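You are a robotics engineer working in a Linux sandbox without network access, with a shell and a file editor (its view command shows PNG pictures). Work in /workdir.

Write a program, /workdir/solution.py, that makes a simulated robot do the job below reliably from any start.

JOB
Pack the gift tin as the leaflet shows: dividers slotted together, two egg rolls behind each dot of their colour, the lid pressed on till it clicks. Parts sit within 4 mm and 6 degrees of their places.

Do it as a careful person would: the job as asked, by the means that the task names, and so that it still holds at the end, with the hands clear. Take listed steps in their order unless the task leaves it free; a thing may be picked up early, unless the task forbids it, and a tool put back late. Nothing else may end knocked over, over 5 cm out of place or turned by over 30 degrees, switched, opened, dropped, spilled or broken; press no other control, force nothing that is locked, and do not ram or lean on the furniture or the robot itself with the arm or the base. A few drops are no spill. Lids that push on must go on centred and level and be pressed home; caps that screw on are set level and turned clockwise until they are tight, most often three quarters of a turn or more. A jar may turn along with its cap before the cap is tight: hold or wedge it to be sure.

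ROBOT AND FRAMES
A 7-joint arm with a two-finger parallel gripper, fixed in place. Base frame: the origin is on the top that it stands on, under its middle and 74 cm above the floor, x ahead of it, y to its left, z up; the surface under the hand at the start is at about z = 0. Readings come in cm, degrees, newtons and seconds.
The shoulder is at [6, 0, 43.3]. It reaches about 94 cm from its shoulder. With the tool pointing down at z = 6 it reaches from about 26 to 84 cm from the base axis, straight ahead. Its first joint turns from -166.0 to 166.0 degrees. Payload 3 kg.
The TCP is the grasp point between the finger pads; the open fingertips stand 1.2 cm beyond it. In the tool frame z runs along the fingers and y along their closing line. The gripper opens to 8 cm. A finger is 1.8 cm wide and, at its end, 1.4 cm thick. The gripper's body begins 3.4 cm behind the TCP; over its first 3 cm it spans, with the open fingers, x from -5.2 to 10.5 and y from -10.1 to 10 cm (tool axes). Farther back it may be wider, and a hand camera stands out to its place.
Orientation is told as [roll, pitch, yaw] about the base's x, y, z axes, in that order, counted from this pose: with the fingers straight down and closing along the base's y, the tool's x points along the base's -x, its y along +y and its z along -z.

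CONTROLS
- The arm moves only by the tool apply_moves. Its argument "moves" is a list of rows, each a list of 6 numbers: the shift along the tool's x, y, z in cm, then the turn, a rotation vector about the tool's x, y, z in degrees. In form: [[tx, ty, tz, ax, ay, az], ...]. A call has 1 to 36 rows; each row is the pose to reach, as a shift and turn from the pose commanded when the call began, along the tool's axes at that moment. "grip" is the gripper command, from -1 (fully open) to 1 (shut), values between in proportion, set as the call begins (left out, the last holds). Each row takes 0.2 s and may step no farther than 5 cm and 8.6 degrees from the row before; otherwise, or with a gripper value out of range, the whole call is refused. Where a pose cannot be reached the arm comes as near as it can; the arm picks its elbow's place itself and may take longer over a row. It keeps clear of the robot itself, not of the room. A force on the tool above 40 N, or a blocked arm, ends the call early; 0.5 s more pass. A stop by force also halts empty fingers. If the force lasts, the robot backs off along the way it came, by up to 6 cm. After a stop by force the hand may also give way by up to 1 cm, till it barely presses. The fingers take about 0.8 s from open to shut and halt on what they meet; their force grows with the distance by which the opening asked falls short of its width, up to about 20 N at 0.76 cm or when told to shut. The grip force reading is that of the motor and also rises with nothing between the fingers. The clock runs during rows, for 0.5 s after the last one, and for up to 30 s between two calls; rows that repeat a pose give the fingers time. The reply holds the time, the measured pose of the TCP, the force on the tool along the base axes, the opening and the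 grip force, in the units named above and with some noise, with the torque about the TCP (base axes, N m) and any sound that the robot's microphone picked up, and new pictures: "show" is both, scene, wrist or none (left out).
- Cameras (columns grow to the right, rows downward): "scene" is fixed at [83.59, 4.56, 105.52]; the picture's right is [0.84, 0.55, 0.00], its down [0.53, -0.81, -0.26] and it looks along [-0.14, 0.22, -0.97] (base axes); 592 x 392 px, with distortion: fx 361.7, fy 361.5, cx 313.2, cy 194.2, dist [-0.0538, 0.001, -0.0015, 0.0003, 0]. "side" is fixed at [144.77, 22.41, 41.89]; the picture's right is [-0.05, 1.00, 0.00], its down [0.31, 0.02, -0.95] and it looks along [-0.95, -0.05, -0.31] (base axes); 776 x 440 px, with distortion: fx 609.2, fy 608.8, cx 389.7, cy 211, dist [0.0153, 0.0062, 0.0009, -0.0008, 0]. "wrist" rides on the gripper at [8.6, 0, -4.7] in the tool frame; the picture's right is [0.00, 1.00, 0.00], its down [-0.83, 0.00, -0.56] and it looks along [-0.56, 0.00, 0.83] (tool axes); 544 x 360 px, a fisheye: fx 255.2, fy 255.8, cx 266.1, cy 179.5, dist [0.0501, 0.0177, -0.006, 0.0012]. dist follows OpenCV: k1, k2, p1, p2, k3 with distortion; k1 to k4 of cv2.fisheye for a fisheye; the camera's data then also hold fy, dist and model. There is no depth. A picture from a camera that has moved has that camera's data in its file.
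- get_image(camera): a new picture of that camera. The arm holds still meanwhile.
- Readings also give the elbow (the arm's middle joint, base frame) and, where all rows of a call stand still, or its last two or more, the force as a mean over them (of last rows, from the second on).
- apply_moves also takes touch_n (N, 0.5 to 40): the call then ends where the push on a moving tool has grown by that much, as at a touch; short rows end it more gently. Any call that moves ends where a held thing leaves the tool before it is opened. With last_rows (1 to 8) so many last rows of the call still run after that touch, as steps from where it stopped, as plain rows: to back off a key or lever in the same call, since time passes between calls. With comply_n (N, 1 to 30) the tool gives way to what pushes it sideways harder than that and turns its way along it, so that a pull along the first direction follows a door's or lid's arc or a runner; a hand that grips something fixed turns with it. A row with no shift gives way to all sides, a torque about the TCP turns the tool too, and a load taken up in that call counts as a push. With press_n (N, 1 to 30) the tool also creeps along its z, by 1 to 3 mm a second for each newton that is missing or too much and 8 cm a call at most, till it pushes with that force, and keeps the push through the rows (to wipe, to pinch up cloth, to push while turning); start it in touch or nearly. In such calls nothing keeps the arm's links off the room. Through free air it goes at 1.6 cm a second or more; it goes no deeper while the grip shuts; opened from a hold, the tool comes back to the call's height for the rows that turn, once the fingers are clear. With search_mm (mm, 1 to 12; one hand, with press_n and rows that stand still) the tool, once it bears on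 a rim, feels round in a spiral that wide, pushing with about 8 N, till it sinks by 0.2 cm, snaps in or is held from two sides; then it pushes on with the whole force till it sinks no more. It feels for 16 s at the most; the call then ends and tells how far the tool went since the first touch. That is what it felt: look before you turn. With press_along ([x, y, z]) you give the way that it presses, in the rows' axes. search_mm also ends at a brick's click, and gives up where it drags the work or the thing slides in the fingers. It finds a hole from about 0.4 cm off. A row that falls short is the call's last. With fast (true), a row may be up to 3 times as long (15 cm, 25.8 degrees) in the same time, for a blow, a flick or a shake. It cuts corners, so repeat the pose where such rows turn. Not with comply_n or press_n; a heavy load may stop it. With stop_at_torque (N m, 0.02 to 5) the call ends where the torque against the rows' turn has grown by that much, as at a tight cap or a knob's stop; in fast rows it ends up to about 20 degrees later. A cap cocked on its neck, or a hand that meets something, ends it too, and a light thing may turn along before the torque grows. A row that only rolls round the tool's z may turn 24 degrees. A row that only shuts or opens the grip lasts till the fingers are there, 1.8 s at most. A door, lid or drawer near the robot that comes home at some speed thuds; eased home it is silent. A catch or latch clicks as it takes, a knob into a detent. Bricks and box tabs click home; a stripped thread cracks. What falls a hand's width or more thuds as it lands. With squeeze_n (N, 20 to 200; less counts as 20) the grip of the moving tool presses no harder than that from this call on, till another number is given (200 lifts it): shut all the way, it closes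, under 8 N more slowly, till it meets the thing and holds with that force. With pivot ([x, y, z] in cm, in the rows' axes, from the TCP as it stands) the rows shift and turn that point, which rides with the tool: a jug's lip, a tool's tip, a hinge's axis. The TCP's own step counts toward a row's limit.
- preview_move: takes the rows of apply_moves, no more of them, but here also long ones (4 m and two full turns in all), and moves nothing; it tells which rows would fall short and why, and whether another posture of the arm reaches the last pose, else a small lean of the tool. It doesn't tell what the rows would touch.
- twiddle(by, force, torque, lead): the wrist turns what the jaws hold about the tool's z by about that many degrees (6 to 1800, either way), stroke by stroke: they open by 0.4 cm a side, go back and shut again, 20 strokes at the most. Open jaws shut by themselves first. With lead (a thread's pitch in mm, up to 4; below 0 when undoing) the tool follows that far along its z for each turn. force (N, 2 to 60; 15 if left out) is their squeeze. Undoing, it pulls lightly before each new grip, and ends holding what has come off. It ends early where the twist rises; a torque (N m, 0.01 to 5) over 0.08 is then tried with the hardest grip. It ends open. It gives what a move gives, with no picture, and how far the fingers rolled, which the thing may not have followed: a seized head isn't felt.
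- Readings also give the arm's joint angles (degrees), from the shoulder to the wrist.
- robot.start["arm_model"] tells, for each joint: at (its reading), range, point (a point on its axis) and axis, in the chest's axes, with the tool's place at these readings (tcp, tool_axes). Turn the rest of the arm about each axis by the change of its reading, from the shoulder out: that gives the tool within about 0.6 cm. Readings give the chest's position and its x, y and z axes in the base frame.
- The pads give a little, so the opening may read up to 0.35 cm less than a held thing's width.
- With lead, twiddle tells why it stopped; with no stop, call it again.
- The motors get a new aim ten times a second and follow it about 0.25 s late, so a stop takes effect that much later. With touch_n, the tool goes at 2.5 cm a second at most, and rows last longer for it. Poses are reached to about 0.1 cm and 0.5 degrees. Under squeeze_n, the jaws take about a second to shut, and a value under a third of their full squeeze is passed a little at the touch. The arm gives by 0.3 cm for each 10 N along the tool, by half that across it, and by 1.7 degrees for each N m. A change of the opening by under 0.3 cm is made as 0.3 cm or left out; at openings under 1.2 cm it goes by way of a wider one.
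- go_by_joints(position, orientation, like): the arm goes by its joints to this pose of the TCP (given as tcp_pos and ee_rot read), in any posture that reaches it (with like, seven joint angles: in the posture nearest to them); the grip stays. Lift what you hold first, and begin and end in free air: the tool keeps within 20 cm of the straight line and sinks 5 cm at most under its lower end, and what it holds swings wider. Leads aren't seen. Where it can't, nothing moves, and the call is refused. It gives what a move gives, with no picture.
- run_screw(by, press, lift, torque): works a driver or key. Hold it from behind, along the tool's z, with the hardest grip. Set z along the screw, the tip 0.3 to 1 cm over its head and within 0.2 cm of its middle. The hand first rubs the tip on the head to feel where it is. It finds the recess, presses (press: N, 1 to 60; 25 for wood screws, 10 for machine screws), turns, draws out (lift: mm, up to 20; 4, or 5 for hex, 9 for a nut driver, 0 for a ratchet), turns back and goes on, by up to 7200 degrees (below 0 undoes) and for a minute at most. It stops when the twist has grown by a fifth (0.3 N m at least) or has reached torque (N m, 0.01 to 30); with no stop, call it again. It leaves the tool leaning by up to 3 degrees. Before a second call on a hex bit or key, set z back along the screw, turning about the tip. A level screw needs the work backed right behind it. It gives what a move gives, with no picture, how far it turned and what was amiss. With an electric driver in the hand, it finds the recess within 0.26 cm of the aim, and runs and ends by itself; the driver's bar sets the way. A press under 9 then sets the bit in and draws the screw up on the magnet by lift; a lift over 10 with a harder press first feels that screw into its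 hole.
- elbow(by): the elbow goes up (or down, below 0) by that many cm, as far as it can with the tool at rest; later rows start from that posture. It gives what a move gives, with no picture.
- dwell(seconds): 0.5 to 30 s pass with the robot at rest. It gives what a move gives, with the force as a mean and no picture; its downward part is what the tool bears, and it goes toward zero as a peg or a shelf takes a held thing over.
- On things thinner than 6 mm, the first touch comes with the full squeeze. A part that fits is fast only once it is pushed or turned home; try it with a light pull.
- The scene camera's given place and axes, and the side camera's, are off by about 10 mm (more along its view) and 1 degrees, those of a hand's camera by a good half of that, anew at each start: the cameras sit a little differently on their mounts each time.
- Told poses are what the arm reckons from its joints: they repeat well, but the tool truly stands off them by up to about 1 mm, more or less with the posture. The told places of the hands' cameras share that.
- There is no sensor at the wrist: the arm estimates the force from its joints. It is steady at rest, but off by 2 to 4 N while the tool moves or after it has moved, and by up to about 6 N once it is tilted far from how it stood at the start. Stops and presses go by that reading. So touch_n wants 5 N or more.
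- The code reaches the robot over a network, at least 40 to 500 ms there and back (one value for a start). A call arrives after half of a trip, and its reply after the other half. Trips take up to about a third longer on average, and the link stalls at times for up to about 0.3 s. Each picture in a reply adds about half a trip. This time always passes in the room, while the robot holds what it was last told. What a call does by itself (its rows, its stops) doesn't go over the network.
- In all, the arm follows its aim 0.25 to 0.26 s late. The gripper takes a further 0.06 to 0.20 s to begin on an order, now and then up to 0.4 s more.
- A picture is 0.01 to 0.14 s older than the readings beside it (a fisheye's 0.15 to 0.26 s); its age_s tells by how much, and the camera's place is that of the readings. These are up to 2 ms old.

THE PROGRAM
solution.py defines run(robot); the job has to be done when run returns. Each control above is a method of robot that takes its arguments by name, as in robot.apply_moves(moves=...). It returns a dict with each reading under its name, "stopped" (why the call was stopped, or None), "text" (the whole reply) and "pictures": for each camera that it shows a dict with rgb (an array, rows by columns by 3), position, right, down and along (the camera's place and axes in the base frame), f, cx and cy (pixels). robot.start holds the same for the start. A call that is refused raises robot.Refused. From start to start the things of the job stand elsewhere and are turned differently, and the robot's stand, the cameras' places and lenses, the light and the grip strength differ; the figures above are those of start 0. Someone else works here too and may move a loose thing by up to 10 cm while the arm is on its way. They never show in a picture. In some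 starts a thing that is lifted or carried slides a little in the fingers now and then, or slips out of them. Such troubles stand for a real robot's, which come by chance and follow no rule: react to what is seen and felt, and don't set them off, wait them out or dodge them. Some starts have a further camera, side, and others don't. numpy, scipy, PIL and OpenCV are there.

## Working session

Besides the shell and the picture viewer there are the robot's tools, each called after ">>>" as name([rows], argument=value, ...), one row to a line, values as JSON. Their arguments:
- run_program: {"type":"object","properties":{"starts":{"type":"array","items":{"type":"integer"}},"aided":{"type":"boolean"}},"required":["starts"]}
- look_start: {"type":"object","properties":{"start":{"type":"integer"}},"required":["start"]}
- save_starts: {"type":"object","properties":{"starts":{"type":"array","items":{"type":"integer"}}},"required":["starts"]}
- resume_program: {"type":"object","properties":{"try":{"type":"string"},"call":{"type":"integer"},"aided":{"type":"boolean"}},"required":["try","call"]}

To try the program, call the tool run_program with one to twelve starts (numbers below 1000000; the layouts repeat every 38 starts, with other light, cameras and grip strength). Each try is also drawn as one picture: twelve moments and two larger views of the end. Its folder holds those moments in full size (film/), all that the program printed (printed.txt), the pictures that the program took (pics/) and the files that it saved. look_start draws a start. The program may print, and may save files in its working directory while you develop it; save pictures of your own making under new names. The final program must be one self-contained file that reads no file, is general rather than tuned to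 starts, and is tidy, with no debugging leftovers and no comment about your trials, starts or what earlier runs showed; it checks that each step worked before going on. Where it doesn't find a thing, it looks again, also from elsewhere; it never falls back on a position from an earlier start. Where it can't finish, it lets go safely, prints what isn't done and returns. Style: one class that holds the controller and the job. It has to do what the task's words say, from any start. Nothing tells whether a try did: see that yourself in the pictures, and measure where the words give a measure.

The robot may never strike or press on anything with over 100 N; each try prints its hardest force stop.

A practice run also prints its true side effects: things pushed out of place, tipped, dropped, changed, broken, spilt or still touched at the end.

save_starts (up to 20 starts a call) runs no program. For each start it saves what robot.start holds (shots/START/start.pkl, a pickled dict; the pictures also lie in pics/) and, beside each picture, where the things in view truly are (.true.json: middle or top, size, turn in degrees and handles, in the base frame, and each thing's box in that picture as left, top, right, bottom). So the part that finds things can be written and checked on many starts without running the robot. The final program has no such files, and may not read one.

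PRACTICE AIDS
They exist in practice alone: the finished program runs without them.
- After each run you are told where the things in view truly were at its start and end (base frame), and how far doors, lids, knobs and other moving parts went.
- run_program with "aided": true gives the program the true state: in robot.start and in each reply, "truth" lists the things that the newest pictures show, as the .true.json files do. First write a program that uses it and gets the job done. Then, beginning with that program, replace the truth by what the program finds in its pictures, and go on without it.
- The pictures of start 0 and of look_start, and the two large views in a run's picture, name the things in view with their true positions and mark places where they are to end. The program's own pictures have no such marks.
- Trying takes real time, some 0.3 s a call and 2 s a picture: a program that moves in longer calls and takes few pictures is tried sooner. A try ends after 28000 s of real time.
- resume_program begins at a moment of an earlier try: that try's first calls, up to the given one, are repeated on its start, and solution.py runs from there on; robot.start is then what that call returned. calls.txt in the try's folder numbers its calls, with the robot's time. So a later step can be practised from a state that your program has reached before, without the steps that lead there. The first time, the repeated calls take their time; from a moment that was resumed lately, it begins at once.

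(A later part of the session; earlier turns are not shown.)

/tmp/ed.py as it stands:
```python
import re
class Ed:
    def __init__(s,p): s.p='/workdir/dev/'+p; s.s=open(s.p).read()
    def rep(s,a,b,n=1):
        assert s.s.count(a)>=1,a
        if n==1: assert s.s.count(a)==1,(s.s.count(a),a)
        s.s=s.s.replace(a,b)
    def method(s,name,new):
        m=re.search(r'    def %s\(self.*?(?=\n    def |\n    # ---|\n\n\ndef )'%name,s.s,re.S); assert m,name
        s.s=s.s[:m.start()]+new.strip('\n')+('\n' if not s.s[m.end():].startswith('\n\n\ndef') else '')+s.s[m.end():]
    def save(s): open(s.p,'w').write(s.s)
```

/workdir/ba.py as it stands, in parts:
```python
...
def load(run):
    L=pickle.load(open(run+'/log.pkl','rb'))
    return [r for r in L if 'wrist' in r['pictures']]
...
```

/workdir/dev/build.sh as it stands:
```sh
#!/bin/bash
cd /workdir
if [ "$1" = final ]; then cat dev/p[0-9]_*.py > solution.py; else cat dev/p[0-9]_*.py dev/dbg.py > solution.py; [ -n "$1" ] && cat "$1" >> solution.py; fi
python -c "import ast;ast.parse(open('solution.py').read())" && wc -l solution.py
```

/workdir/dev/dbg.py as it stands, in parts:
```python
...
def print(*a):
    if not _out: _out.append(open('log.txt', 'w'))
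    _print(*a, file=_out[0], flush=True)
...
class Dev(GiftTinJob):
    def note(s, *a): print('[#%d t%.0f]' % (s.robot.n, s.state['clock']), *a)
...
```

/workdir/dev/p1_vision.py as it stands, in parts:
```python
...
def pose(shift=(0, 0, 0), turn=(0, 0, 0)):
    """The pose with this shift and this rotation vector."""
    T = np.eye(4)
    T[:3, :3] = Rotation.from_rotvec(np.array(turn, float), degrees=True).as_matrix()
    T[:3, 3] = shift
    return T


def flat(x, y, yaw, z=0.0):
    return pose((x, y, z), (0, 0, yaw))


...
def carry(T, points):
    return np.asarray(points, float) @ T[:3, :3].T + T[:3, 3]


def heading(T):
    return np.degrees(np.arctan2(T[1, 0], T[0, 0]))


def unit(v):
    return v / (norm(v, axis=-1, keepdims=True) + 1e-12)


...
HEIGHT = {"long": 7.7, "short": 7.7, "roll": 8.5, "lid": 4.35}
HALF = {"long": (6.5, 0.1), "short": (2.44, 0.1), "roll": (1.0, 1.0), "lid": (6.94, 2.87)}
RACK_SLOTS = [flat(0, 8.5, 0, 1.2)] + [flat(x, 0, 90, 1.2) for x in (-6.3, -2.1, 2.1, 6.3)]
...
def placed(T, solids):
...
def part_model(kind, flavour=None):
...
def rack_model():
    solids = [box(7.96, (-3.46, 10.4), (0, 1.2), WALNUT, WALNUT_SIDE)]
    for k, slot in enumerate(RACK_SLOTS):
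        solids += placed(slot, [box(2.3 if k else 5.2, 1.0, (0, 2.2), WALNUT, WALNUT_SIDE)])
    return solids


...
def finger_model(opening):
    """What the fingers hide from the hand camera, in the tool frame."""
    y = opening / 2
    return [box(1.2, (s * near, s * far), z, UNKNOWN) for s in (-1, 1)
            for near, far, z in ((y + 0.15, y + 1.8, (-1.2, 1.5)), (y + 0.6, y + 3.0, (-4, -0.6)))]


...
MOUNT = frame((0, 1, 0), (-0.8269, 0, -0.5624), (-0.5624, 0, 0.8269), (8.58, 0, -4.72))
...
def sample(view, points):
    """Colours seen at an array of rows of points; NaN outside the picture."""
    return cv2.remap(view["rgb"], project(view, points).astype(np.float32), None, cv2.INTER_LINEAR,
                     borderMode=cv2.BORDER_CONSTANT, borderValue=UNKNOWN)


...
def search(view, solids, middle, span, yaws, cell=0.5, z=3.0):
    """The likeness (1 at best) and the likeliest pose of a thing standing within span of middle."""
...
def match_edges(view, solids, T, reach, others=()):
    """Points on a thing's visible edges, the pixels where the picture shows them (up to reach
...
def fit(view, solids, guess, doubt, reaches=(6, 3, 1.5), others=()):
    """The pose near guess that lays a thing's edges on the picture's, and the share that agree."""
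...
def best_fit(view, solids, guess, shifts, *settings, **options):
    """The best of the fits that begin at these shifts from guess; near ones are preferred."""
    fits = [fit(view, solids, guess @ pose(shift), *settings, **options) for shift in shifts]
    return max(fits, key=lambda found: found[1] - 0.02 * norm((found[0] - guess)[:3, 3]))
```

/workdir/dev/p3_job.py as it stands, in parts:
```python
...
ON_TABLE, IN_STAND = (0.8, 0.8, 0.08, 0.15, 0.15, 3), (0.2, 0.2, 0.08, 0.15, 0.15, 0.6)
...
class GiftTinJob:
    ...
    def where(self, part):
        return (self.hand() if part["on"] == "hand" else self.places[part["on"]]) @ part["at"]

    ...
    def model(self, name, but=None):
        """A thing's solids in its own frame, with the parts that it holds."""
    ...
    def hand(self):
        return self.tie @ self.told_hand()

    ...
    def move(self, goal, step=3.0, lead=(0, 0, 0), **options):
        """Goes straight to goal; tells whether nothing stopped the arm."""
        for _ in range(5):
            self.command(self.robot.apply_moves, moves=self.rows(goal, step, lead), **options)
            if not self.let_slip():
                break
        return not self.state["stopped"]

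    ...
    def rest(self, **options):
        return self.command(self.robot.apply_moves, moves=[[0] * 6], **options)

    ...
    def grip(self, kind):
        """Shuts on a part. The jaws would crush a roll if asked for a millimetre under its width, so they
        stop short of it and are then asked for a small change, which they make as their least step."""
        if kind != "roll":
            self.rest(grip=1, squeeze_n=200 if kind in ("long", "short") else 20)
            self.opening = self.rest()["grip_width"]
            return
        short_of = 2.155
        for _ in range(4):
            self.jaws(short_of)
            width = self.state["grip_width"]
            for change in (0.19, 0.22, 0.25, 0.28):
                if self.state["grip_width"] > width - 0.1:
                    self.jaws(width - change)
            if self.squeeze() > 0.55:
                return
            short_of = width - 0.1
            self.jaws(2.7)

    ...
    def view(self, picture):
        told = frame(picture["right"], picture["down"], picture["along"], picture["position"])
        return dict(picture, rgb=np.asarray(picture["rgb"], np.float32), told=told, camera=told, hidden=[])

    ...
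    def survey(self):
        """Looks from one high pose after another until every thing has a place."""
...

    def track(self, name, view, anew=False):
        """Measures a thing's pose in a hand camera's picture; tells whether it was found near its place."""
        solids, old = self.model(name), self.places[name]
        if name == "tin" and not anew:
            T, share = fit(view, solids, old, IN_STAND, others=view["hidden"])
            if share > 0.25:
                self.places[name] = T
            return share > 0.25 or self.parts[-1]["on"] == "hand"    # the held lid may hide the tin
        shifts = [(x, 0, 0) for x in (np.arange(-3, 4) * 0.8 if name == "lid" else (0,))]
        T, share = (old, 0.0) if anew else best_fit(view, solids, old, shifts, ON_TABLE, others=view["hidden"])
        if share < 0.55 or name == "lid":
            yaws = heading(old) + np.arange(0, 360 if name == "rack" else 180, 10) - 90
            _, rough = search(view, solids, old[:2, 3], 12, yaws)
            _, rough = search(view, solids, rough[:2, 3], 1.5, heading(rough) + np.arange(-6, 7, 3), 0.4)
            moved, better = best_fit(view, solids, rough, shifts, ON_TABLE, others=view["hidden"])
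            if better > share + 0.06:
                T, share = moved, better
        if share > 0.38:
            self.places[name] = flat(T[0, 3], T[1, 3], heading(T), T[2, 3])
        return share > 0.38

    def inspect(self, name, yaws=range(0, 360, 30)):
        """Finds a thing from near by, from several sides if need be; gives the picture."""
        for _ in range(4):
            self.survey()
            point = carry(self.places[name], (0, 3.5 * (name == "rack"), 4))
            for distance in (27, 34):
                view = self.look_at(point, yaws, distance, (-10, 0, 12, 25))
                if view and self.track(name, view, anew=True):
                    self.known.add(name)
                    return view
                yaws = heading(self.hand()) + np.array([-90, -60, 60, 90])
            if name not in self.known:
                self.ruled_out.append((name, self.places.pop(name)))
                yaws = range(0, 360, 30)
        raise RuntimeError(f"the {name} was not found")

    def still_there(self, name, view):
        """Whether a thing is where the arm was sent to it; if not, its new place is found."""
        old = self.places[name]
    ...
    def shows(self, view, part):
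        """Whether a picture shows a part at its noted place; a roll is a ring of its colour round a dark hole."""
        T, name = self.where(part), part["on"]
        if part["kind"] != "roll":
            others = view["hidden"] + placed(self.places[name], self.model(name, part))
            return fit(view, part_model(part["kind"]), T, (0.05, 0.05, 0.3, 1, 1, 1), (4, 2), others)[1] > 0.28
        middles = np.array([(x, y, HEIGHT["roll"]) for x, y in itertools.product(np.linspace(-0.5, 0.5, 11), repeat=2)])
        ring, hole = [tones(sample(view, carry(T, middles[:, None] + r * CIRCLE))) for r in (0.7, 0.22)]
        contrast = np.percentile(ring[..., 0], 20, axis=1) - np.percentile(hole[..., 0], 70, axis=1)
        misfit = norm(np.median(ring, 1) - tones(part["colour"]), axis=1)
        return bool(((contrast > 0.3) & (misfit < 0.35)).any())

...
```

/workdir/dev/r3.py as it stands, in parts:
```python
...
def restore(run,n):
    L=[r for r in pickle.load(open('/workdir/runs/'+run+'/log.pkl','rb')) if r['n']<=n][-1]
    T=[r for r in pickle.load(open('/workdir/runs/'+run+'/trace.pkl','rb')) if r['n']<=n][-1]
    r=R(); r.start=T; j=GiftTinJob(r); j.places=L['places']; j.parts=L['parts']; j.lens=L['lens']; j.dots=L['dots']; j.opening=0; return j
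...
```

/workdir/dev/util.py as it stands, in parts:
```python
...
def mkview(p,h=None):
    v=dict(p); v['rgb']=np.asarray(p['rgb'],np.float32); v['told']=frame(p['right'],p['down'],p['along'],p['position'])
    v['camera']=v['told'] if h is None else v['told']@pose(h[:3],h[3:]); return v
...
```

```bash
cd /tmp; cat > e10.py <<'EOF'
from ed import Ed
e=Ed('p3_job.py')
e.method('track','''
    def track(self, name, view, anew=False):
        """Measures a thing's pose in a hand camera's picture; tells whether it was found near its place."""
        solids, old = self.model(name), self.places[name]
        if name == "tin" and not anew:
            T, share = fit(view, solids, old, IN_STAND, others=view["hidden"])
            if share > 0.25:
                self.places[name] = T
            return share > 0.25 or self.parts[-1]["on"] == "hand"    # the held lid may hide the tin
        shifts = [(x, 0, 0) for x in (np.arange(-3, 4) * 0.8 if name == "lid" else (0,))]
        T, share = (old, 0.0) if anew else best_fit(view, solids, old, shifts, ON_TABLE, others=view["hidden"])
        yaws = heading(old) - 90 + np.arange(0, 360 if name == "rack" and name not in self.known else 180, 10)
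        for step, span in [((0, 0), 12)] + [(step, 5) for step in itertools.product((-5.5, 5.5), repeat=2)]:
            if share > 0.55 and (name != "lid" or any(step)):
                break
            _, rough = search(view, solids, old[:2, 3] + step, span, yaws)
            _, rough = search(view, solids, rough[:2, 3], 1.5, heading(rough) + np.arange(-6, 7, 3), 0.4)
            moved, better = best_fit(view, solids, rough, shifts, ON_TABLE, others=view["hidden"])
            if better > max(share + 0.06, 0.5 * any(step)):
                T, share = moved, better
        if share > 0.38:
            self.places[name] = flat(T[0, 3], T[1, 3], heading(T), T[2, 3])
        return share > 0.38
''')
e.rep('''            if name not in self.known:
                self.ruled_out.append((name, self.places.pop(name)))
                yaws = range(0, 360, 30)
        raise''','''            if name not in self.known:
                self.ruled_out.append((name, self.places[name]))
            if name not in self.known or attempt == 1 and name != "tin":
                del self.places[name]
                self.known.discard(name)
                yaws = range(0, 360, 30)
        raise''')
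e.rep('''        for _ in range(4):
            self.survey()
            point''','''        for attempt in range(5):
            self.survey()
            point''')
e.save()
EOF
python e10.py; cd /workdir/dev; cat > t17.py <<'EOF'
from r3 import *
import glob,re,multiprocessing as mp
def one(a):
    run,n,name,shove=a
    L=pickle.load(open('/workdir/runs/'+run+'/log.pkl','rb')); r=[r for r in L if r['n']==n][0]
    j=restore(run,n); j.known={'rack','block','lid','tin'}; j.places=dict(r['places'])
    v=mkview(r['pic']); v['camera']=v['told']@r['lens']; v['hidden']=placed(r['hand'],finger_model(r['state']['grip_width']))
    t=[x for x in r['truth'] if {'rack':'short','block':'egg','lid':'lid'}[name] in x['name']]
    t0=time.process_time(); ok=j.track(name,v); P=[p for p in j.parts if p['on']==name][-1]; c=carry(j.where(P),(0,0,4))[:2]
    return run,n,name,ok,round(min([norm(np.array(x['centre'][:2])-c) for x in t] or [99]),1),round(time.process_time()-t0,1)
jobs=[]
for f in sorted(glob.glob('/workdir/runs/034*/log.txt')):
    txt=open(f).read()
    for m in re.finditer(r'#(\d+) t\d+\] track (rack|block|lid) (anew)? (False|True \[0\.[0-3])',txt): jobs.append((f.split('/')[-2],int(m.group(1)),m.group(2),0))
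with mp.Pool(6) as p:
    for o in p.map(one,jobs): print(*o)
EOF
nproc; OMP_NUM_THREADS=1 timeout 280 python t17.py
```

```text
2
034_start66 20 rack True 0.1 0.9
034_start66 22 rack True 0.1 0.5
034_start66 91 rack True 0.1 0.5
034_start66 93 rack True 0.1 1.4
034_start66 95 rack True 0.2 0.4
034_start66 97 rack True 0.0 1.2
034_start66 99 rack True 0.2 0.5
034_start66 101 rack True 0.0 1.4
034_start66 103 rack True 0.2 0.5
034_start66 105 rack True 0.0 1.2
034_start66 107 rack True 0.2 0.5
034_start71 20 rack True 0.1 0.6
034_start71 85 rack True 0.1 1.3
034_start71 88 rack False 7.0 1.7
034_start71 202 block True 0.1 0.9
034_start71 279 block True 0.1 0.9
034_start77 22 rack True 0.0 1.0
034_start77 24 rack True 0.0 0.5
034_start77 26 rack True 0.1 0.5
034_start77 28 rack True 0.0 0.5
034_start77 30 rack True 0.1 0.6
034_start77 32 rack True 0.0 0.5
034_start77 34 rack True 0.1 0.6
034_start77 36 rack True 0.0 0.5
034_start77 38 rack True 0.1 0.5
034_start83 21 rack True 0.1 0.6
034_start83 85 rack True 0.1 0.4
034_start83 88 rack False 6.9 1.7
034_start83 187 block True 0.1 0.9
034_start83 262 block True 0.1 0.8
```

```bash
cd /tmp; cat > e11.py <<'EOF'
from ed import Ed
e=Ed('p3_job.py')
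e.rep('''                self.ruled_out.append((name, self.places[name]))
            if name not in self.known or attempt == 1 and name != "tin":
                del self.places[name]
                self.known.discard(name)
''','''                self.ruled_out.append((name, self.places.pop(name)))
''')
e.rep('for attempt in range(5):','for _ in range(4):')
e.save()
EOF
python e11.py; cd /workdir/dev; cat > t16.py <<'EOF'
from r3 import *
import glob,re
def card(view,T,kind,others):
    x=HALF[kind][0]; eye=view['camera'][:3,3]
    top=carry(T,[(u,0,HEIGHT[kind]) for u in np.linspace(0.5-x,x-0.5,20)])
    return fit(view, part_model(kind), T, (0.05, 0.05, 0.3, 1, 1, 1), (4, 2), others)[1], fit(view, part_model(kind), T, (0.05, 0.05, 0.1, .3, .3, .3), (3, 1.5), others)[1]
P=[];A=[]
for f in sorted(glob.glob('/workdir/runs/033*/log.pkl')):
    L=pickle.load(open(f,'rb')); txt=open(f.replace('.pkl','.txt')).read()
    for r in L:
        if r['n']>170 or len(r['dots'])==0: continue
        v=mkview(r['pic']); v['camera']=v['told']@r['lens']; rack=r['places']['rack']
        if not re.search(r'#%d t\d+\] track rack  '%r['n'],txt): continue
        for k,p in enumerate(r['parts'][:5]):
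            T=rack@RACK_SLOTS[k]; eye=carry(inv(T),v['camera'][:3,3])
            if abs(unit(eye-(0,0,5))[1])<0.25: continue
            others=placed(r['hand'],finger_model(r['state']['grip_width']))+placed(rack,rack_model())
            for q in r['parts'][:5]:
                if q is not p and q['on']=='rack': others+=placed(rack@q['at'],part_model(q['kind']))
            (P if p['on']=='rack' else A).append((k>0,)+card(v,T,p['kind'],others))
for X in (P,A):
    X=np.array(X)
    for k in (0,1): print(len(X[X[:,0]==k]),np.percentile(X[X[:,0]==k,1:],[0,5,25,50,75,95,100],axis=0).T if (X[:,0]==k).any() else '')
EOF
timeout 250 python t16.py
```

```text
0 
67 [[0.   0.38 0.72 0.82 0.99 1.   1.  ]
 [0.   0.37 0.73 0.82 0.99 1.   1.  ]]
40 [[0.   0.   0.   0.   0.   0.04 0.07]
 [0.   0.   0.   0.   0.   0.03 0.04]]
42 [[0.   0.   0.   0.02 0.04 0.23 0.32]
 [0.   0.   0.   0.01 0.03 0.07 0.24]]
```

```bash
cd /workdir/dev; cat > t18.py <<'EOF'
from r3 import *
import json
from PIL import Image
j=restore('031_start39',19); j.known={'rack'}
ims=[]
for n in ('046','062','076','091'):
    p=json.load(open('/workdir/runs/030_start39/pics/%s_wrist.json'%n)); p['rgb']=np.array(Image.open('/workdir/runs/030_start39/pics/%s_wrist.png'%n).convert('RGB'))
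    v=mkview(p); v['camera']=v['told']@j.lens; v['hidden']=placed(v['told']@inv(MOUNT),finger_model(1.8))
    ok=j.track('rack',v); part=j.parts[0]; T=j.where(part); others=v['hidden']+placed(j.places['rack'],j.model('rack',part))
    print(ok,fit(v, part_model('long'), T, (0.05, 0.05, 0.3, 1, 1, 1), (4, 2), others)[1], fit(v, part_model('long'), T, (0.05, 0.05, 0.1, .3, .3, .3), (3, 1.5), others)[1], len(match_edges(v,part_model('long'),T,2,others)[0]), carry(inv(T),v['camera'][:3,3]))
EOF
python t18.py
```

```text
True 0.3942307692307692 0.3942307692307692 104 [-1.47 -2.52 26.97]
True 0.42857142857142855 0.42857142857142855 92 [-2.14 -1.83 26.98]
True 0.3904761904761905 0.3904761904761905 105 [-1.48 -2.5  26.97]
True 0.42857142857142855 0.2967032967032967 91 [-2.27 -1.77 26.94]
```

```bash
cd /tmp; cat > e12.py <<'EOF'
from ed import Ed
e=Ed('p3_job.py')
e.rep('''            return fit(view, part_model(part["kind"]), T, (0.05, 0.05, 0.3, 1, 1, 1), (4, 2), others)[1] > 0.28
''','''            T, share = fit(view, part_model(part["kind"]), T, (0.05, 0.05, 0.3, 1, 1, 1), (4, 2), others)
            crest = sample(view, carry(T, [[(x, 0, HEIGHT[part["kind"]]) for x in np.linspace(-2, 2, 15)]]))
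            return share > 0.28 and (part["kind"] == "lid" or np.median(crest) > 90)
''')
e.rep('''"""Whether a picture shows a part at its noted place; a roll is a ring of its colour round a dark hole."""''','''"""Whether a picture shows a part at its noted place. A divider has a light top edge, unlike its empty
        slot; a roll is a ring of its colour round a dark hole."""''')
e.save()
EOF
python e12.py; cd /workdir; cat > /tmp/shift.py <<'EOF'
import os
_take, _put = Dev.take, Dev.put
RNG = np.random.default_rng(int.from_bytes(os.urandom(4), 'big'))
SHOVE, DROP = RNG.random() < 0.5, RNG.random() < 0.5
def shove(s, name):
    a = RNG.uniform(0, 2 * np.pi); d = RNG.uniform(4, 10); yaw = RNG.uniform(-25, 25)
    if name == 'lid': a = np.radians(heading(s.places['tin']) + RNG.uniform(-170, -60))
    s.places[name] = pose((d * np.cos(a), d * np.sin(a), 0)) @ s.places[name] @ flat(0, 0, yaw); s.note('SHOVE', name, round(d), round(yaw))
def take(s, part, seat):
    s.count = getattr(s, 'count', 0) + 1
    if SHOVE and not part.get('shoved') and (s.count in (1, 9) or part['kind'] == 'lid'):
        part['shoved'] = True; shove(s, part['on'])
    return _take(s, part, seat)
def put(s, part, seat):
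    if DROP and part['kind'] == 'lid' and not part.get('dropped'):
        part['dropped'] = True; share = RNG.uniform(0.1, 0.6)
        s.move(pose(share * (s.places['tin'] - s.hand())[:3, 3] * (1, 1, 0)) @ s.hand()); s.rest(grip=-1); s.rest(grip=1)
        s.note('DROPPED', round(share, 2), [(t['centre'], t['yaw'], t['tilt']) for t in s.robot.truth if 'lid' in t['name']])
    return _put(s, part, seat)
Dev.take, Dev.put = take, put
EOF
dev/build.sh /tmp/shift.py
```

```text
1419 solution.py
```

>>> run_program(starts=[77,66,71,84,85,87,88,89,90,92,95,97], aided=true)

```text
start 77: the program ran to its end; ended at 783 s after 530 calls; force stops 0; side effects: none; picture: runs/035_start77/film.png
truly, at the start (base frame, cm): long divider middle [21.5, 26.0, 5.1], turned 22.0 degrees; short divider middle [18.7, 15.8, 5.1], turned 112.0 degrees; short divider middle [22.7, 17.4, 5.1], turned 112.0 degrees; short divider middle [26.6, 18.9, 5.1], turned 112.0 degrees; short divider middle [30.5, 20.4, 5.1], turned 112.0 degrees; plain egg roll middle [74.1, 24.1, 5.1], turned -77.0 degrees; plain egg roll middle [70.9, 17.8, 5.1], turned -30.0 degrees; cocoa egg roll middle [84.3, 21.0, 5.1], turned 17.0 degrees; cocoa egg roll middle [65.2, 22.0, 5.1], turned 64.0 degrees; green tea egg roll middle [66.4, 16.7, 5.1], turned 111.0 degrees; green tea egg roll middle [78.6, 25.2, 5.1], turned 158.0 degrees; strawberry egg roll middle [75.4, 18.8, 5.1], turned -155.0 degrees; strawberry egg roll middle [83.1, 26.2, 5.1], turned -108.0 degrees; black sesame egg roll middle [69.7, 23.1, 5.1], turned -61.0 degrees; black sesame egg roll middle [79.9, 19.9, 5.1], turned -14.0 degrees; gift tin lid middle [27.5, 36.1, 2.2], turned 0.0 degrees
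truly, at the end (base frame, cm): long divider middle [48.1, 21.7, 5.4], turned 0.0 degrees; short divider middle [52.0, 21.7, 5.4], turned 90.0 degrees; short divider middle [49.4, 21.7, 5.4], turned 90.0 degrees; short divider middle [46.8, 21.7, 5.4], turned 90.0 degrees; short divider middle [44.1, 21.7, 5.4], turned 90.0 degrees; plain egg roll middle [42.7, 20.5, 5.8], turned -15.0 degrees; plain egg roll middle [42.8, 23.1, 5.8], turned 2.0 degrees; cocoa egg roll middle [45.4, 23.1, 5.8], turned -58.0 degrees; cocoa egg roll middle [45.4, 20.5, 5.8], turned 96.0 degrees; green tea egg roll middle [48.1, 23.1, 5.8], turned 143.0 degrees; green tea egg roll middle [48.0, 20.6, 5.8], turned -125.0 degrees; strawberry egg roll middle [50.6, 23.1, 5.8], turned -92.0 degrees; strawberry egg roll middle [50.8, 20.6, 5.8], turned 150.0 degrees; black sesame egg roll middle [53.4, 20.6, 5.8], turned -89.0 degrees; black sesame egg roll middle [53.4, 23.1, 5.8], turned 47.0 degrees; gift tin lid middle [27.5, 36.9, 2.2], turned 3.0 degrees

start 66: the program crashed; ended at 1052 s after 603 calls; force stops 0; side effects: none; picture: runs/035_start66/film.png
truly, at the start (base frame, cm): long divider middle [21.8, 28.8, 5.1], turned 12.0 degrees; short divider middle [17.4, 19.2, 5.1], turned 102.0 degrees; short divider middle [21.5, 20.0, 5.1], turned 102.0 degrees; short divider middle [25.6, 20.9, 5.1], turned 102.0 degrees; short divider middle [29.7, 21.7, 5.1], turned 102.0 degrees; plain egg roll middle [73.5, 33.8, 5.1], turned -110.0 degrees; plain egg roll middle [67.3, 30.4, 5.1], turned -63.0 degrees; cocoa egg roll middle [80.2, 25.6, 5.1], turned -16.0 degrees; cocoa egg roll middle [64.8, 37.0, 5.1], turned 31.0 degrees; green tea egg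 roll middle [63.0, 32.0, 5.1], turned 78.0 degrees; green tea egg roll middle [77.8, 32.2, 5.1], turned 125.0 degrees; strawberry egg roll middle [71.6, 28.8, 5.1], turned 172.0 degrees; strawberry egg roll middle [82.1, 30.6, 5.1], turned -141.0 degrees; black sesame egg roll middle [69.2, 35.4, 5.1], turned -94.0 degrees; black sesame egg roll middle [75.9, 27.2, 5.1], turned -47.0 degrees; gift tin lid middle [19.9, 43.6, 2.2], turned -15.0 degrees
truly, at the end (base frame, cm): long divider middle [43.0, 26.8, 5.4], turned 0.0 degrees; short divider middle [47.0, 26.8, 5.4], turned 89.0 degrees; short divider middle [44.3, 26.8, 5.4], turned 89.0 degrees; short divider middle [41.7, 26.8, 5.4], turned 90.0 degrees; short divider middle [39.0, 26.8, 5.4], turned 90.0 degrees; plain egg roll middle [37.7, 27.9, 5.8], turned -150.0 degrees; plain egg roll middle [37.8, 25.4, 5.8], turned 1.0 degrees; cocoa egg roll middle [40.4, 25.5, 5.8], turned -101.0 degrees; cocoa egg roll middle [40.4, 28.1, 5.8], turned 6.0 degrees; green tea egg roll middle [43.0, 25.5, 5.8], turned 38.0 degrees; green tea egg roll middle [43.0, 28.0, 5.8], turned 70.0 degrees; strawberry egg roll middle [45.6, 25.5, 5.8], turned 163.0 degrees; strawberry egg roll middle [45.7, 28.0, 5.8], turned 120.0 degrees; black sesame egg roll middle [48.3, 28.1, 5.8], turned -45.0 degrees; black sesame egg roll middle [48.3, 25.5, 5.8], turned -87.0 degrees; gift tin lid middle [33.0, 44.6, 2.2], turned -9.0 degrees

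start 71: the program ran to its end; ended at 939 s after 601 calls; force stops 0; side effects: none; picture: runs/035_start71/film.png
truly, at the start (base frame, cm): long divider middle [25.6, 27.6, 5.1], turned 18.0 degrees; short divider middle [22.2, 17.6, 5.1], turned 108.0 degrees; short divider middle [26.2, 18.9, 5.1], turned 108.0 degrees; short divider middle [30.2, 20.2, 5.1], turned 108.0 degrees; short divider middle [34.2, 21.4, 5.1], turned 108.0 degrees; plain egg roll middle [65.9, 15.5, 5.1], turned -102.0 degrees; plain egg roll middle [60.3, 11.1, 5.1], turned -55.0 degrees; cocoa egg roll middle [73.8, 8.3, 5.1], turned -8.0 degrees; cocoa egg roll middle [56.9, 17.4, 5.1], turned 39.0 degrees; green tea egg roll middle [55.8, 12.1, 5.1], turned 86.0 degrees; green tea egg roll middle [70.4, 14.5, 5.1], turned 133.0 degrees; strawberry egg roll middle [64.8, 10.2, 5.1], turned -180.0 degrees; strawberry egg roll middle [74.9, 13.6, 5.1], turned -133.0 degrees; black sesame egg roll middle [61.4, 16.4, 5.1], turned -86.0 degrees; black sesame egg roll middle [69.3, 9.2, 5.1], turned -39.0 degrees; gift tin lid middle [24.6, 37.1, 2.2], turned -4.0 degrees
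truly, at the end (base frame, cm): long divider middle [53.1, 26.7, 5.4], turned 0.0 degrees; short divider middle [57.0, 26.7, 5.4], turned 90.0 degrees; short divider middle [54.4, 26.7, 5.4], turned 90.0 degrees; short divider middle [51.7, 26.7, 5.4], turned 90.0 degrees; short divider middle [49.1, 26.7, 5.4], turned 90.0 degrees; plain egg roll middle [47.8, 28.0, 5.8], turned -75.0 degrees; plain egg roll middle [47.8, 25.6, 5.8], turned -28.0 degrees; cocoa egg roll middle [50.4, 25.5, 5.8], turned 49.0 degrees; cocoa egg roll middle [50.4, 28.1, 5.8], turned 49.0 degrees; green tea egg roll middle [53.1, 25.5, 5.8], turned 98.0 degrees; green tea egg roll middle [53.1, 28.0, 5.8], turned 176.0 degrees; strawberry egg roll middle [55.7, 25.5, 5.8], turned -153.0 degrees; strawberry egg roll middle [55.7, 28.1, 5.8], turned -136.0 degrees; black sesame egg roll middle [58.4, 28.1, 5.8], turned -74.0 degrees; black sesame egg roll middle [58.3, 25.4, 5.8], turned -12.0 degrees; gift tin lid middle [53.1, 26.7, 8.4], turned 0.0 degrees

start 84: the program ran to its end; ended at 818 s after 553 calls; force stops 0; side effects: none; picture: runs/035_start84/film.png
truly, at the start (base frame, cm): long divider middle [28.3, 15.8, 5.1], turned -17.0 degrees; short divider middle [19.7, 9.5, 5.1], turned 73.0 degrees; short divider middle [23.8, 8.3, 5.1], turned 73.0 degrees; short divider middle [27.8, 7.1, 5.1], turned 73.0 degrees; short divider middle [31.8, 5.9, 5.1], turned 73.0 degrees; plain egg roll middle [77.1, 22.5, 5.1], turned -83.0 degrees; plain egg roll middle [73.2, 16.6, 5.1], turned -36.0 degrees; cocoa egg roll middle [86.9, 18.3, 5.1], turned 11.0 degrees; cocoa egg roll middle [68.0, 21.4, 5.1], turned 58.0 degrees; green tea egg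 roll middle [68.7, 16.0, 5.1], turned 105.0 degrees; green tea egg roll middle [81.7, 23.1, 5.1], turned 152.0 degrees; strawberry egg roll middle [77.8, 17.2, 5.1], turned -161.0 degrees; strawberry egg roll middle [86.3, 23.7, 5.1], turned -114.0 degrees; black sesame egg roll middle [72.6, 22.0, 5.1], turned -67.0 degrees; black sesame egg roll middle [82.4, 17.7, 5.1], turned -20.0 degrees; gift tin lid middle [34.2, 36.0, 2.2], turned 20.0 degrees
truly, at the end (base frame, cm): long divider middle [48.1, 21.8, 5.4], turned 0.0 degrees; short divider middle [52.0, 21.9, 5.4], turned 89.0 degrees; short divider middle [49.4, 21.9, 5.4], turned 90.0 degrees; short divider middle [46.8, 21.9, 5.4], turned 90.0 degrees; short divider middle [44.2, 21.9, 5.4], turned 90.0 degrees; plain egg roll middle [42.8, 20.5, 5.8], turned -120.0 degrees; plain egg roll middle [42.8, 23.1, 5.8], turned 30.0 degrees; cocoa egg roll middle [45.5, 23.1, 5.8], turned -86.0 degrees; cocoa egg roll middle [45.5, 20.5, 5.8], turned 21.0 degrees; green tea egg roll middle [48.1, 23.1, 5.8], turned 83.0 degrees; green tea egg roll middle [48.1, 20.7, 5.8], turned 85.0 degrees; strawberry egg roll middle [50.7, 23.1, 5.8], turned 177.0 degrees; strawberry egg roll middle [50.7, 20.6, 5.8], turned 134.0 degrees; black sesame egg roll middle [53.4, 20.6, 5.8], turned -89.0 degrees; black sesame egg roll middle [53.4, 23.1, 5.8], turned -73.0 degrees; gift tin lid middle [48.1, 21.9, 8.4], turned 0.0 degrees

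start 85: the program ran to its end; ended at 933 s after 612 calls; force stops 0; side effects: none; picture: runs/035_start85/film.png
truly, at the start (base frame, cm): long divider middle [29.3, 19.2, 5.1], turned 10.0 degrees; short divider middle [24.6, 9.7, 5.1], turned 100.0 degrees; short divider middle [28.8, 10.5, 5.1], turned 100.0 degrees; short divider middle [32.9, 11.2, 5.1], turned 100.0 degrees; short divider middle [37.0, 12.0, 5.1], turned 100.0 degrees; plain egg roll middle [79.4, 20.8, 5.1], turned -122.0 degrees; plain egg roll middle [72.7, 18.6, 5.1], turned -75.0 degrees; cocoa egg roll middle [84.4, 11.4, 5.1], turned -28.0 degrees; cocoa egg roll middle [71.6, 25.6, 5.1], turned 19.0 degrees; green tea egg roll middle [68.7, 21.0, 5.1], turned 66.0 degrees; green tea egg roll middle [83.3, 18.4, 5.1], turned 113.0 degrees; strawberry egg roll middle [76.6, 16.2, 5.1], turned 160.0 degrees; strawberry egg roll middle [87.2, 16.0, 5.1], turned -153.0 degrees; black sesame egg roll middle [75.5, 23.2, 5.1], turned -106.0 degrees; black sesame egg roll middle [80.5, 13.8, 5.1], turned -59.0 degrees; gift tin lid middle [25.2, 41.1, 2.2], turned -26.0 degrees
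truly, at the end (base frame, cm): long divider middle [53.0, 26.9, 5.4], turned 0.0 degrees; short divider middle [56.9, 26.9, 5.4], turned 90.0 degrees; short divider middle [54.3, 26.9, 5.4], turned 90.0 degrees; short divider middle [51.6, 26.9, 5.4], turned 90.0 degrees; short divider middle [49.0, 26.9, 5.4], turned 90.0 degrees; plain egg roll middle [47.7, 28.1, 5.8], turned -45.0 degrees; plain egg roll middle [47.7, 25.4, 5.8], turned -103.0 degrees; cocoa egg roll middle [50.4, 25.6, 5.8], turned -71.0 degrees; cocoa egg roll middle [50.3, 28.0, 5.8], turned 5.0 degrees; green tea egg roll middle [53.0, 25.5, 5.8], turned 98.0 degrees; green tea egg roll middle [52.9, 28.1, 5.8], turned 86.0 degrees; strawberry egg roll middle [55.7, 25.5, 5.8], turned 148.0 degrees; strawberry egg roll middle [55.6, 28.1, 5.8], turned -180.0 degrees; black sesame egg roll middle [58.3, 28.1, 5.8], turned -119.0 degrees; black sesame egg roll middle [58.3, 25.5, 5.8], turned -72.0 degrees; gift tin lid middle [53.0, 26.9, 8.4], turned 0.0 degrees

start 87: the program ran to its end; ended at 854 s after 510 calls; force stops 0; side effects: none; picture: runs/035_start87/film.png
truly, at the start (base frame, cm): long divider middle [29.9, 59.8, 5.1], turned -116.0 degrees; short divider middle [25.1, 69.3, 5.1], turned -26.0 degrees; short divider middle [23.2, 65.5, 5.1], turned -26.0 degrees; short divider middle [21.3, 61.7, 5.1], turned -26.0 degrees; short divider middle [19.5, 58.0, 5.1], turned -26.0 degrees; plain egg roll middle [34.2, 5.4, 5.1], turned 152.0 degrees; plain egg roll middle [31.6, 12.0, 5.1], turned -161.0 degrees; cocoa egg roll middle [25.2, -0.2, 5.1], turned -114.0 degrees; cocoa egg roll middle [38.5, 13.6, 5.1], turned -67.0 degrees; green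 tea egg roll middle [33.7, 16.1, 5.1], turned -20.0 degrees; green tea egg roll middle [32.1, 1.3, 5.1], turned 27.0 degrees; strawberry egg roll middle [29.4, 7.9, 5.1], turned 74.0 degrees; strawberry egg roll middle [29.9, -2.7, 5.1], turned 121.0 degrees; black sesame egg roll middle [36.4, 9.5, 5.1], turned 168.0 degrees; black sesame egg roll middle [27.3, 3.9, 5.1], turned -145.0 degrees; gift tin lid middle [41.1, 58.9, 2.2], turned -87.0 degrees
truly, at the end (base frame, cm): long divider middle [26.9, 37.1, 5.4], turned -90.0 degrees; short divider middle [26.9, 41.0, 5.4], turned 0.0 degrees; short divider middle [26.9, 38.4, 5.4], turned 1.0 degrees; short divider middle [26.9, 35.8, 5.4], turned 0.0 degrees; short divider middle [26.9, 33.1, 5.4], turned 0.0 degrees; plain egg roll middle [28.2, 42.3, 5.8], turned -180.0 degrees; plain egg roll middle [25.6, 42.4, 5.8], turned -118.0 degrees; cocoa egg roll middle [25.5, 39.7, 5.8], turned -56.0 degrees; cocoa egg roll middle [28.1, 39.7, 5.8], turned -39.0 degrees; green tea egg roll middle [25.5, 37.1, 5.8], turned -6.0 degrees; green tea egg roll middle [28.1, 37.2, 5.8], turned 70.0 degrees; strawberry egg roll middle [25.6, 34.4, 5.8], turned 87.0 degrees; strawberry egg roll middle [28.1, 34.5, 5.8], turned 180.0 degrees; black sesame egg roll middle [28.2, 31.8, 5.8], turned -165.0 degrees; black sesame egg roll middle [25.6, 31.8, 5.8], turned -118.0 degrees; gift tin lid middle [26.9, 37.1, 8.4], turned -90.0 degrees

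start 88: the program crashed; ended at 938 s after 611 calls; force stops 0; side effects: none; picture: runs/035_start88/film.png
truly, at the start (base frame, cm): long divider middle [27.3, 19.5, 5.1], turned -2.0 degrees; short divider middle [20.8, 11.2, 5.1], turned 88.0 degrees; short divider middle [25.0, 11.1, 5.1], turned 88.0 degrees; short divider middle [29.2, 11.0, 5.1], turned 88.0 degrees; short divider middle [33.4, 10.8, 5.1], turned 88.0 degrees; plain egg roll middle [77.9, 31.2, 5.1], turned -94.0 degrees; plain egg roll middle [72.9, 26.1, 5.1], turned -47.0 degrees; cocoa egg roll middle [86.7, 25.2, 5.1], turned 0.0 degrees; cocoa egg roll middle [68.7, 31.8, 5.1], turned 47.0 degrees; green tea egg roll middle [68.3, 26.4, 5.1], turned 94.0 degrees; green tea egg roll middle [82.5, 30.9, 5.1], turned 141.0 degrees; strawberry egg roll middle [77.5, 25.8, 5.1], turned -172.0 degrees; strawberry egg roll middle [87.0, 30.6, 5.1], turned -125.0 degrees; black sesame egg roll middle [73.3, 31.5, 5.1], turned -78.0 degrees; black sesame egg roll middle [82.1, 25.5, 5.1], turned -31.0 degrees; gift tin lid middle [36.6, 31.0, 2.2], turned 0.0 degrees
truly, at the end (base frame, cm): long divider middle [48.0, 21.9, 5.4], turned 0.0 degrees; short divider middle [51.9, 21.8, 5.4], turned 90.0 degrees; short divider middle [49.3, 21.9, 5.4], turned 90.0 degrees; short divider middle [46.7, 21.9, 5.4], turned 90.0 degrees; short divider middle [44.0, 21.9, 5.4], turned 90.0 degrees; plain egg roll middle [42.6, 20.4, 5.8], turned 150.0 degrees; plain egg roll middle [42.7, 23.0, 5.8], turned 17.0 degrees; cocoa egg roll middle [45.4, 23.1, 5.8], turned -116.0 degrees; cocoa egg roll middle [45.3, 20.5, 5.8], turned 96.0 degrees; green tea egg roll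 middle [48.1, 23.1, 5.8], turned 142.0 degrees; green tea egg roll middle [48.0, 20.5, 5.8], turned 11.0 degrees; strawberry egg roll middle [50.6, 23.1, 5.8], turned -108.0 degrees; strawberry egg roll middle [50.7, 20.4, 5.8], turned 105.0 degrees; black sesame egg roll middle [53.3, 20.5, 5.8], turned -29.0 degrees; black sesame egg roll middle [53.2, 23.1, 5.8], turned -72.0 degrees; gift tin lid middle [40.3, 36.5, 2.2], turned 3.0 degrees

start 89: the program ran to its end; ended at 857 s after 590 calls; force stops 0; side effects: none; picture: runs/035_start89/film.png
truly, at the start (base frame, cm): long divider middle [27.2, 58.7, 5.1], turned -112.0 degrees; short divider middle [21.7, 67.7, 5.1], turned -22.0 degrees; short divider middle [20.1, 63.8, 5.1], turned -22.0 degrees; short divider middle [18.6, 59.9, 5.1], turned -22.0 degrees; short divider middle [17.0, 56.1, 5.1], turned -22.0 degrees; plain egg roll middle [35.9, 11.1, 5.1], turned -179.0 degrees; plain egg roll middle [30.5, 15.6, 5.1], turned -132.0 degrees; cocoa egg roll middle [30.6, 1.8, 5.1], turned -85.0 degrees; cocoa egg roll middle [35.8, 20.3, 5.1], turned -38.0 degrees; green tea egg roll middle [30.4, 20.2, 5.1], turned 9.0 degrees; green tea egg roll middle [36.0, 6.5, 5.1], turned 56.0 degrees; strawberry egg roll middle [30.5, 11.0, 5.1], turned 103.0 degrees; strawberry egg roll middle [36.0, 1.9, 5.1], turned 150.0 degrees; black sesame egg roll middle [35.9, 15.7, 5.1], turned -163.0 degrees; black sesame egg roll middle [30.6, 6.4, 5.1], turned -116.0 degrees; gift tin lid middle [40.4, 64.2, 2.2], turned -77.0 degrees
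truly, at the end (base frame, cm): long divider middle [26.9, 37.1, 5.4], turned -91.0 degrees; short divider middle [26.9, 41.0, 5.4], turned -1.0 degrees; short divider middle [26.9, 38.4, 5.4], turned -1.0 degrees; short divider middle [26.8, 35.7, 5.4], turned 0.0 degrees; short divider middle [26.9, 33.1, 5.4], turned 0.0 degrees; plain egg roll middle [28.1, 42.3, 5.8], turned 180.0 degrees; plain egg roll middle [25.5, 42.3, 5.8], turned -105.0 degrees; cocoa egg roll middle [25.5, 39.7, 5.8], turned 4.0 degrees; cocoa egg roll middle [28.1, 39.7, 5.8], turned -10.0 degrees; green tea egg roll middle [25.5, 37.1, 5.8], turned 38.0 degrees; green tea egg roll middle [28.1, 37.0, 5.8], turned 100.0 degrees; strawberry egg roll middle [25.5, 34.4, 5.8], turned 131.0 degrees; strawberry egg roll middle [28.1, 34.4, 5.8], turned -151.0 degrees; black sesame egg roll middle [28.2, 31.7, 5.8], turned -150.0 degrees; black sesame egg roll middle [25.5, 31.7, 5.8], turned -102.0 degrees; gift tin lid middle [45.8, 50.4, 2.2], turned -92.0 degrees

start 90: the program crashed; ended at 1101 s after 592 calls; force stops 0; side effects: none; picture: runs/035_start90/film.png
truly, at the start (base frame, cm): long divider middle [28.4, 32.8, 5.1], turned 5.0 degrees; short divider middle [22.9, 23.7, 5.1], turned 95.0 degrees; short divider middle [27.1, 24.1, 5.1], turned 95.0 degrees; short divider middle [31.3, 24.5, 5.1], turned 95.0 degrees; short divider middle [35.4, 24.9, 5.1], turned 95.0 degrees; plain egg roll middle [77.9, 17.7, 5.1], turned -95.0 degrees; plain egg roll middle [72.8, 12.7, 5.1], turned -48.0 degrees; cocoa egg roll middle [86.6, 11.5, 5.1], turned -1.0 degrees; cocoa egg roll middle [68.7, 18.5, 5.1], turned 46.0 degrees; green tea egg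 roll middle [68.2, 13.1, 5.1], turned 93.0 degrees; green tea egg roll middle [82.4, 17.3, 5.1], turned 140.0 degrees; strawberry egg roll middle [77.4, 12.3, 5.1], turned -173.0 degrees; strawberry egg roll middle [87.0, 16.9, 5.1], turned -126.0 degrees; black sesame egg roll middle [73.3, 18.1, 5.1], turned -79.0 degrees; black sesame egg roll middle [82.0, 11.9, 5.1], turned -32.0 degrees; gift tin lid middle [28.8, 41.4, 2.2], turned 2.0 degrees
truly, at the end (base frame, cm): long divider middle [53.1, 26.8, 5.4], turned 0.0 degrees; short divider middle [57.1, 26.7, 5.4], turned 89.0 degrees; short divider middle [54.4, 26.7, 5.4], turned 90.0 degrees; short divider middle [51.8, 26.8, 5.4], turned 89.0 degrees; short divider middle [49.1, 26.8, 5.4], turned 90.0 degrees; plain egg roll middle [47.7, 25.5, 5.8], turned -30.0 degrees; plain egg roll middle [47.8, 28.1, 5.8], turned 17.0 degrees; cocoa egg roll middle [50.4, 28.2, 5.8], turned -41.0 degrees; cocoa egg roll middle [50.4, 25.5, 5.8], turned 81.0 degrees; green tea egg roll middle [53.1, 28.1, 5.8], turned 129.0 degrees; green tea egg roll middle [53.0, 25.6, 5.8], turned 115.0 degrees; strawberry egg roll middle [55.6, 28.0, 5.8], turned 180.0 degrees; strawberry egg roll middle [55.7, 25.5, 5.8], turned -166.0 degrees; black sesame egg roll middle [58.2, 25.5, 5.8], turned -89.0 degrees; black sesame egg roll middle [58.3, 28.1, 5.8], turned -57.0 degrees; gift tin lid middle [34.4, 44.3, 2.2], turned 4.0 degrees

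start 92: the program ran to its end; ended at 904 s after 550 calls; force stops 0; side effects: none; picture: runs/035_start92/film.png
truly, at the start (base frame, cm): long divider middle [26.0, 59.0, 5.1], turned -87.0 degrees; short divider middle [17.3, 64.9, 5.1], turned 3.0 degrees; short divider middle [17.4, 60.7, 5.1], turned 3.0 degrees; short divider middle [17.6, 56.5, 5.1], turned 3.0 degrees; short divider middle [17.8, 52.3, 5.1], turned 3.0 degrees; plain egg roll middle [33.2, 8.0, 5.1], turned 158.0 degrees; plain egg roll middle [29.9, 14.3, 5.1], turned -155.0 degrees; cocoa egg roll middle [24.7, 1.5, 5.1], turned -108.0 degrees; cocoa egg roll middle [36.7, 16.5, 5.1], turned -61.0 degrees; green tea egg roll middle [31.7, 18.6, 5.1], turned -14.0 degrees; green tea egg roll middle [31.4, 3.8, 5.1], turned 33.0 degrees; strawberry egg roll middle [28.2, 10.1, 5.1], turned 80.0 degrees; strawberry egg roll middle [29.7, -0.5, 5.1], turned 127.0 degrees; black sesame egg roll middle [34.9, 12.3, 5.1], turned 174.0 degrees; black sesame egg roll middle [26.4, 5.8, 5.1], turned -139.0 degrees; gift tin lid middle [44.5, 62.2, 2.2], turned -93.0 degrees
truly, at the end (base frame, cm): long divider middle [26.9, 37.0, 5.4], turned -90.0 degrees; short divider middle [26.9, 41.0, 5.4], turned 0.0 degrees; short divider middle [26.9, 38.4, 5.4], turned 0.0 degrees; short divider middle [26.9, 35.7, 5.4], turned 0.0 degrees; short divider middle [26.9, 33.0, 5.4], turned -1.0 degrees; plain egg roll middle [28.1, 42.3, 5.8], turned -165.0 degrees; plain egg roll middle [25.5, 42.2, 5.8], turned -134.0 degrees; cocoa egg roll middle [25.6, 39.6, 5.8], turned -56.0 degrees; cocoa egg roll middle [28.2, 39.6, 5.8], turned -39.0 degrees; green tea egg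 roll middle [25.5, 37.0, 5.8], turned 8.0 degrees; green tea egg roll middle [28.1, 37.0, 5.8], turned 71.0 degrees; strawberry egg roll middle [25.5, 34.3, 5.8], turned 87.0 degrees; strawberry egg roll middle [28.2, 34.3, 5.8], turned 179.0 degrees; black sesame egg roll middle [28.1, 31.7, 5.8], turned -164.0 degrees; black sesame egg roll middle [25.6, 31.7, 5.8], turned -103.0 degrees; gift tin lid middle [26.9, 36.9, 8.5], turned -90.0 degrees

start 95: the program ran to its end; ended at 905 s after 605 calls; force stops 0; side effects: none; picture: runs/035_start95/film.png
truly, at the start (base frame, cm): long divider middle [21.8, 50.5, 5.1], turned -92.0 degrees; short divider middle [13.6, 57.1, 5.1], turned -2.0 degrees; short divider middle [13.4, 52.9, 5.1], turned -2.0 degrees; short divider middle [13.2, 48.7, 5.1], turned -2.0 degrees; short divider middle [13.1, 44.5, 5.1], turned -2.0 degrees; plain egg roll middle [39.0, -3.3, 5.1], turned 157.0 degrees; plain egg roll middle [35.8, 3.0, 5.1], turned -156.0 degrees; cocoa egg roll middle [30.5, -9.7, 5.1], turned -109.0 degrees; cocoa egg roll middle [42.5, 5.2, 5.1], turned -62.0 degrees; green tea egg roll middle [37.5, 7.2, 5.1], turned -15.0 degrees; green tea egg roll middle [37.2, -7.6, 5.1], turned 32.0 degrees; strawberry egg roll middle [34.0, -1.2, 5.1], turned 79.0 degrees; strawberry egg roll middle [35.5, -11.8, 5.1], turned 126.0 degrees; black sesame egg roll middle [40.8, 0.9, 5.1], turned 173.0 degrees; black sesame egg roll middle [32.2, -5.5, 5.1], turned -140.0 degrees; gift tin lid middle [33.9, 52.0, 2.2], turned -64.0 degrees
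truly, at the end (base frame, cm): long divider middle [26.8, 27.1, 5.4], turned -90.0 degrees; short divider middle [26.8, 31.0, 5.4], turned 0.0 degrees; short divider middle [26.8, 28.4, 5.4], turned 0.0 degrees; short divider middle [26.7, 25.8, 5.4], turned 0.0 degrees; short divider middle [26.8, 23.1, 5.4], turned 0.0 degrees; plain egg roll middle [28.1, 32.3, 5.8], turned 180.0 degrees; plain egg roll middle [25.5, 32.3, 5.8], turned -88.0 degrees; cocoa egg roll middle [25.5, 29.7, 5.8], turned 2.0 degrees; cocoa egg roll middle [28.2, 29.7, 5.8], turned -24.0 degrees; green tea egg roll middle [25.5, 27.0, 5.8], turned 7.0 degrees; green tea egg roll middle [28.1, 27.0, 5.8], turned 85.0 degrees; strawberry egg roll middle [25.4, 24.3, 5.8], turned 147.0 degrees; strawberry egg roll middle [28.1, 24.4, 5.8], turned -166.0 degrees; black sesame egg roll middle [28.1, 21.6, 5.8], turned -150.0 degrees; black sesame egg roll middle [25.5, 21.8, 5.8], turned -102.0 degrees; gift tin lid middle [27.6, 47.2, 2.2], turned -94.0 degrees

start 97: the program ran to its end; ended at 1026 s after 658 calls; force stops 0; side effects: none; picture: runs/035_start97/film.png
truly, at the start (base frame, cm): long divider middle [27.1, 16.3, 5.1], turned 9.0 degrees; short divider middle [22.1, 6.9, 5.1], turned 99.0 degrees; short divider middle [26.3, 7.6, 5.1], turned 99.0 degrees; short divider middle [30.4, 8.2, 5.1], turned 99.0 degrees; short divider middle [34.6, 8.8, 5.1], turned 99.0 degrees; plain egg roll middle [76.8, 14.9, 5.1], turned -71.0 degrees; plain egg roll middle [74.1, 8.3, 5.1], turned -24.0 degrees; cocoa egg roll middle [87.2, 12.7, 5.1], turned 23.0 degrees; cocoa egg roll middle [68.0, 12.0, 5.1], turned 70.0 degrees; green tea egg roll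 middle [69.8, 6.9, 5.1], turned 117.0 degrees; green tea egg roll middle [81.1, 16.4, 5.1], turned 164.0 degrees; strawberry egg roll middle [78.5, 9.8, 5.1], turned -149.0 degrees; strawberry egg roll middle [85.5, 17.9, 5.1], turned -102.0 degrees; black sesame egg roll middle [72.4, 13.5, 5.1], turned -55.0 degrees; black sesame egg roll middle [82.8, 11.3, 5.1], turned -8.0 degrees; gift tin lid middle [24.2, 28.2, 2.2], turned 14.0 degrees
truly, at the end (base frame, cm): long divider middle [48.1, 21.9, 5.4], turned 0.0 degrees; short divider middle [52.0, 21.9, 5.4], turned -90.0 degrees; short divider middle [49.4, 21.9, 5.4], turned -90.0 degrees; short divider middle [46.8, 21.8, 5.4], turned 90.0 degrees; short divider middle [44.2, 21.9, 5.4], turned 90.0 degrees; plain egg roll middle [42.7, 20.5, 5.8], turned 0.0 degrees; plain egg roll middle [42.7, 23.1, 5.8], turned 16.0 degrees; cocoa egg roll middle [45.5, 23.2, 5.8], turned -70.0 degrees; cocoa egg roll middle [45.4, 20.5, 5.8], turned 51.0 degrees; green tea egg roll middle [48.0, 23.1, 5.8], turned 158.0 degrees; green tea egg roll middle [48.1, 20.5, 5.8], turned 116.0 degrees; strawberry egg roll middle [50.7, 23.2, 5.8], turned -76.0 degrees; strawberry egg roll middle [50.7, 20.6, 5.8], turned 164.0 degrees; black sesame egg roll middle [53.3, 20.5, 5.8], turned -59.0 degrees; black sesame egg roll middle [53.4, 23.2, 5.8], turned -41.0 degrees; gift tin lid middle [48.1, 21.9, 8.4], turned 0.0 degrees
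```

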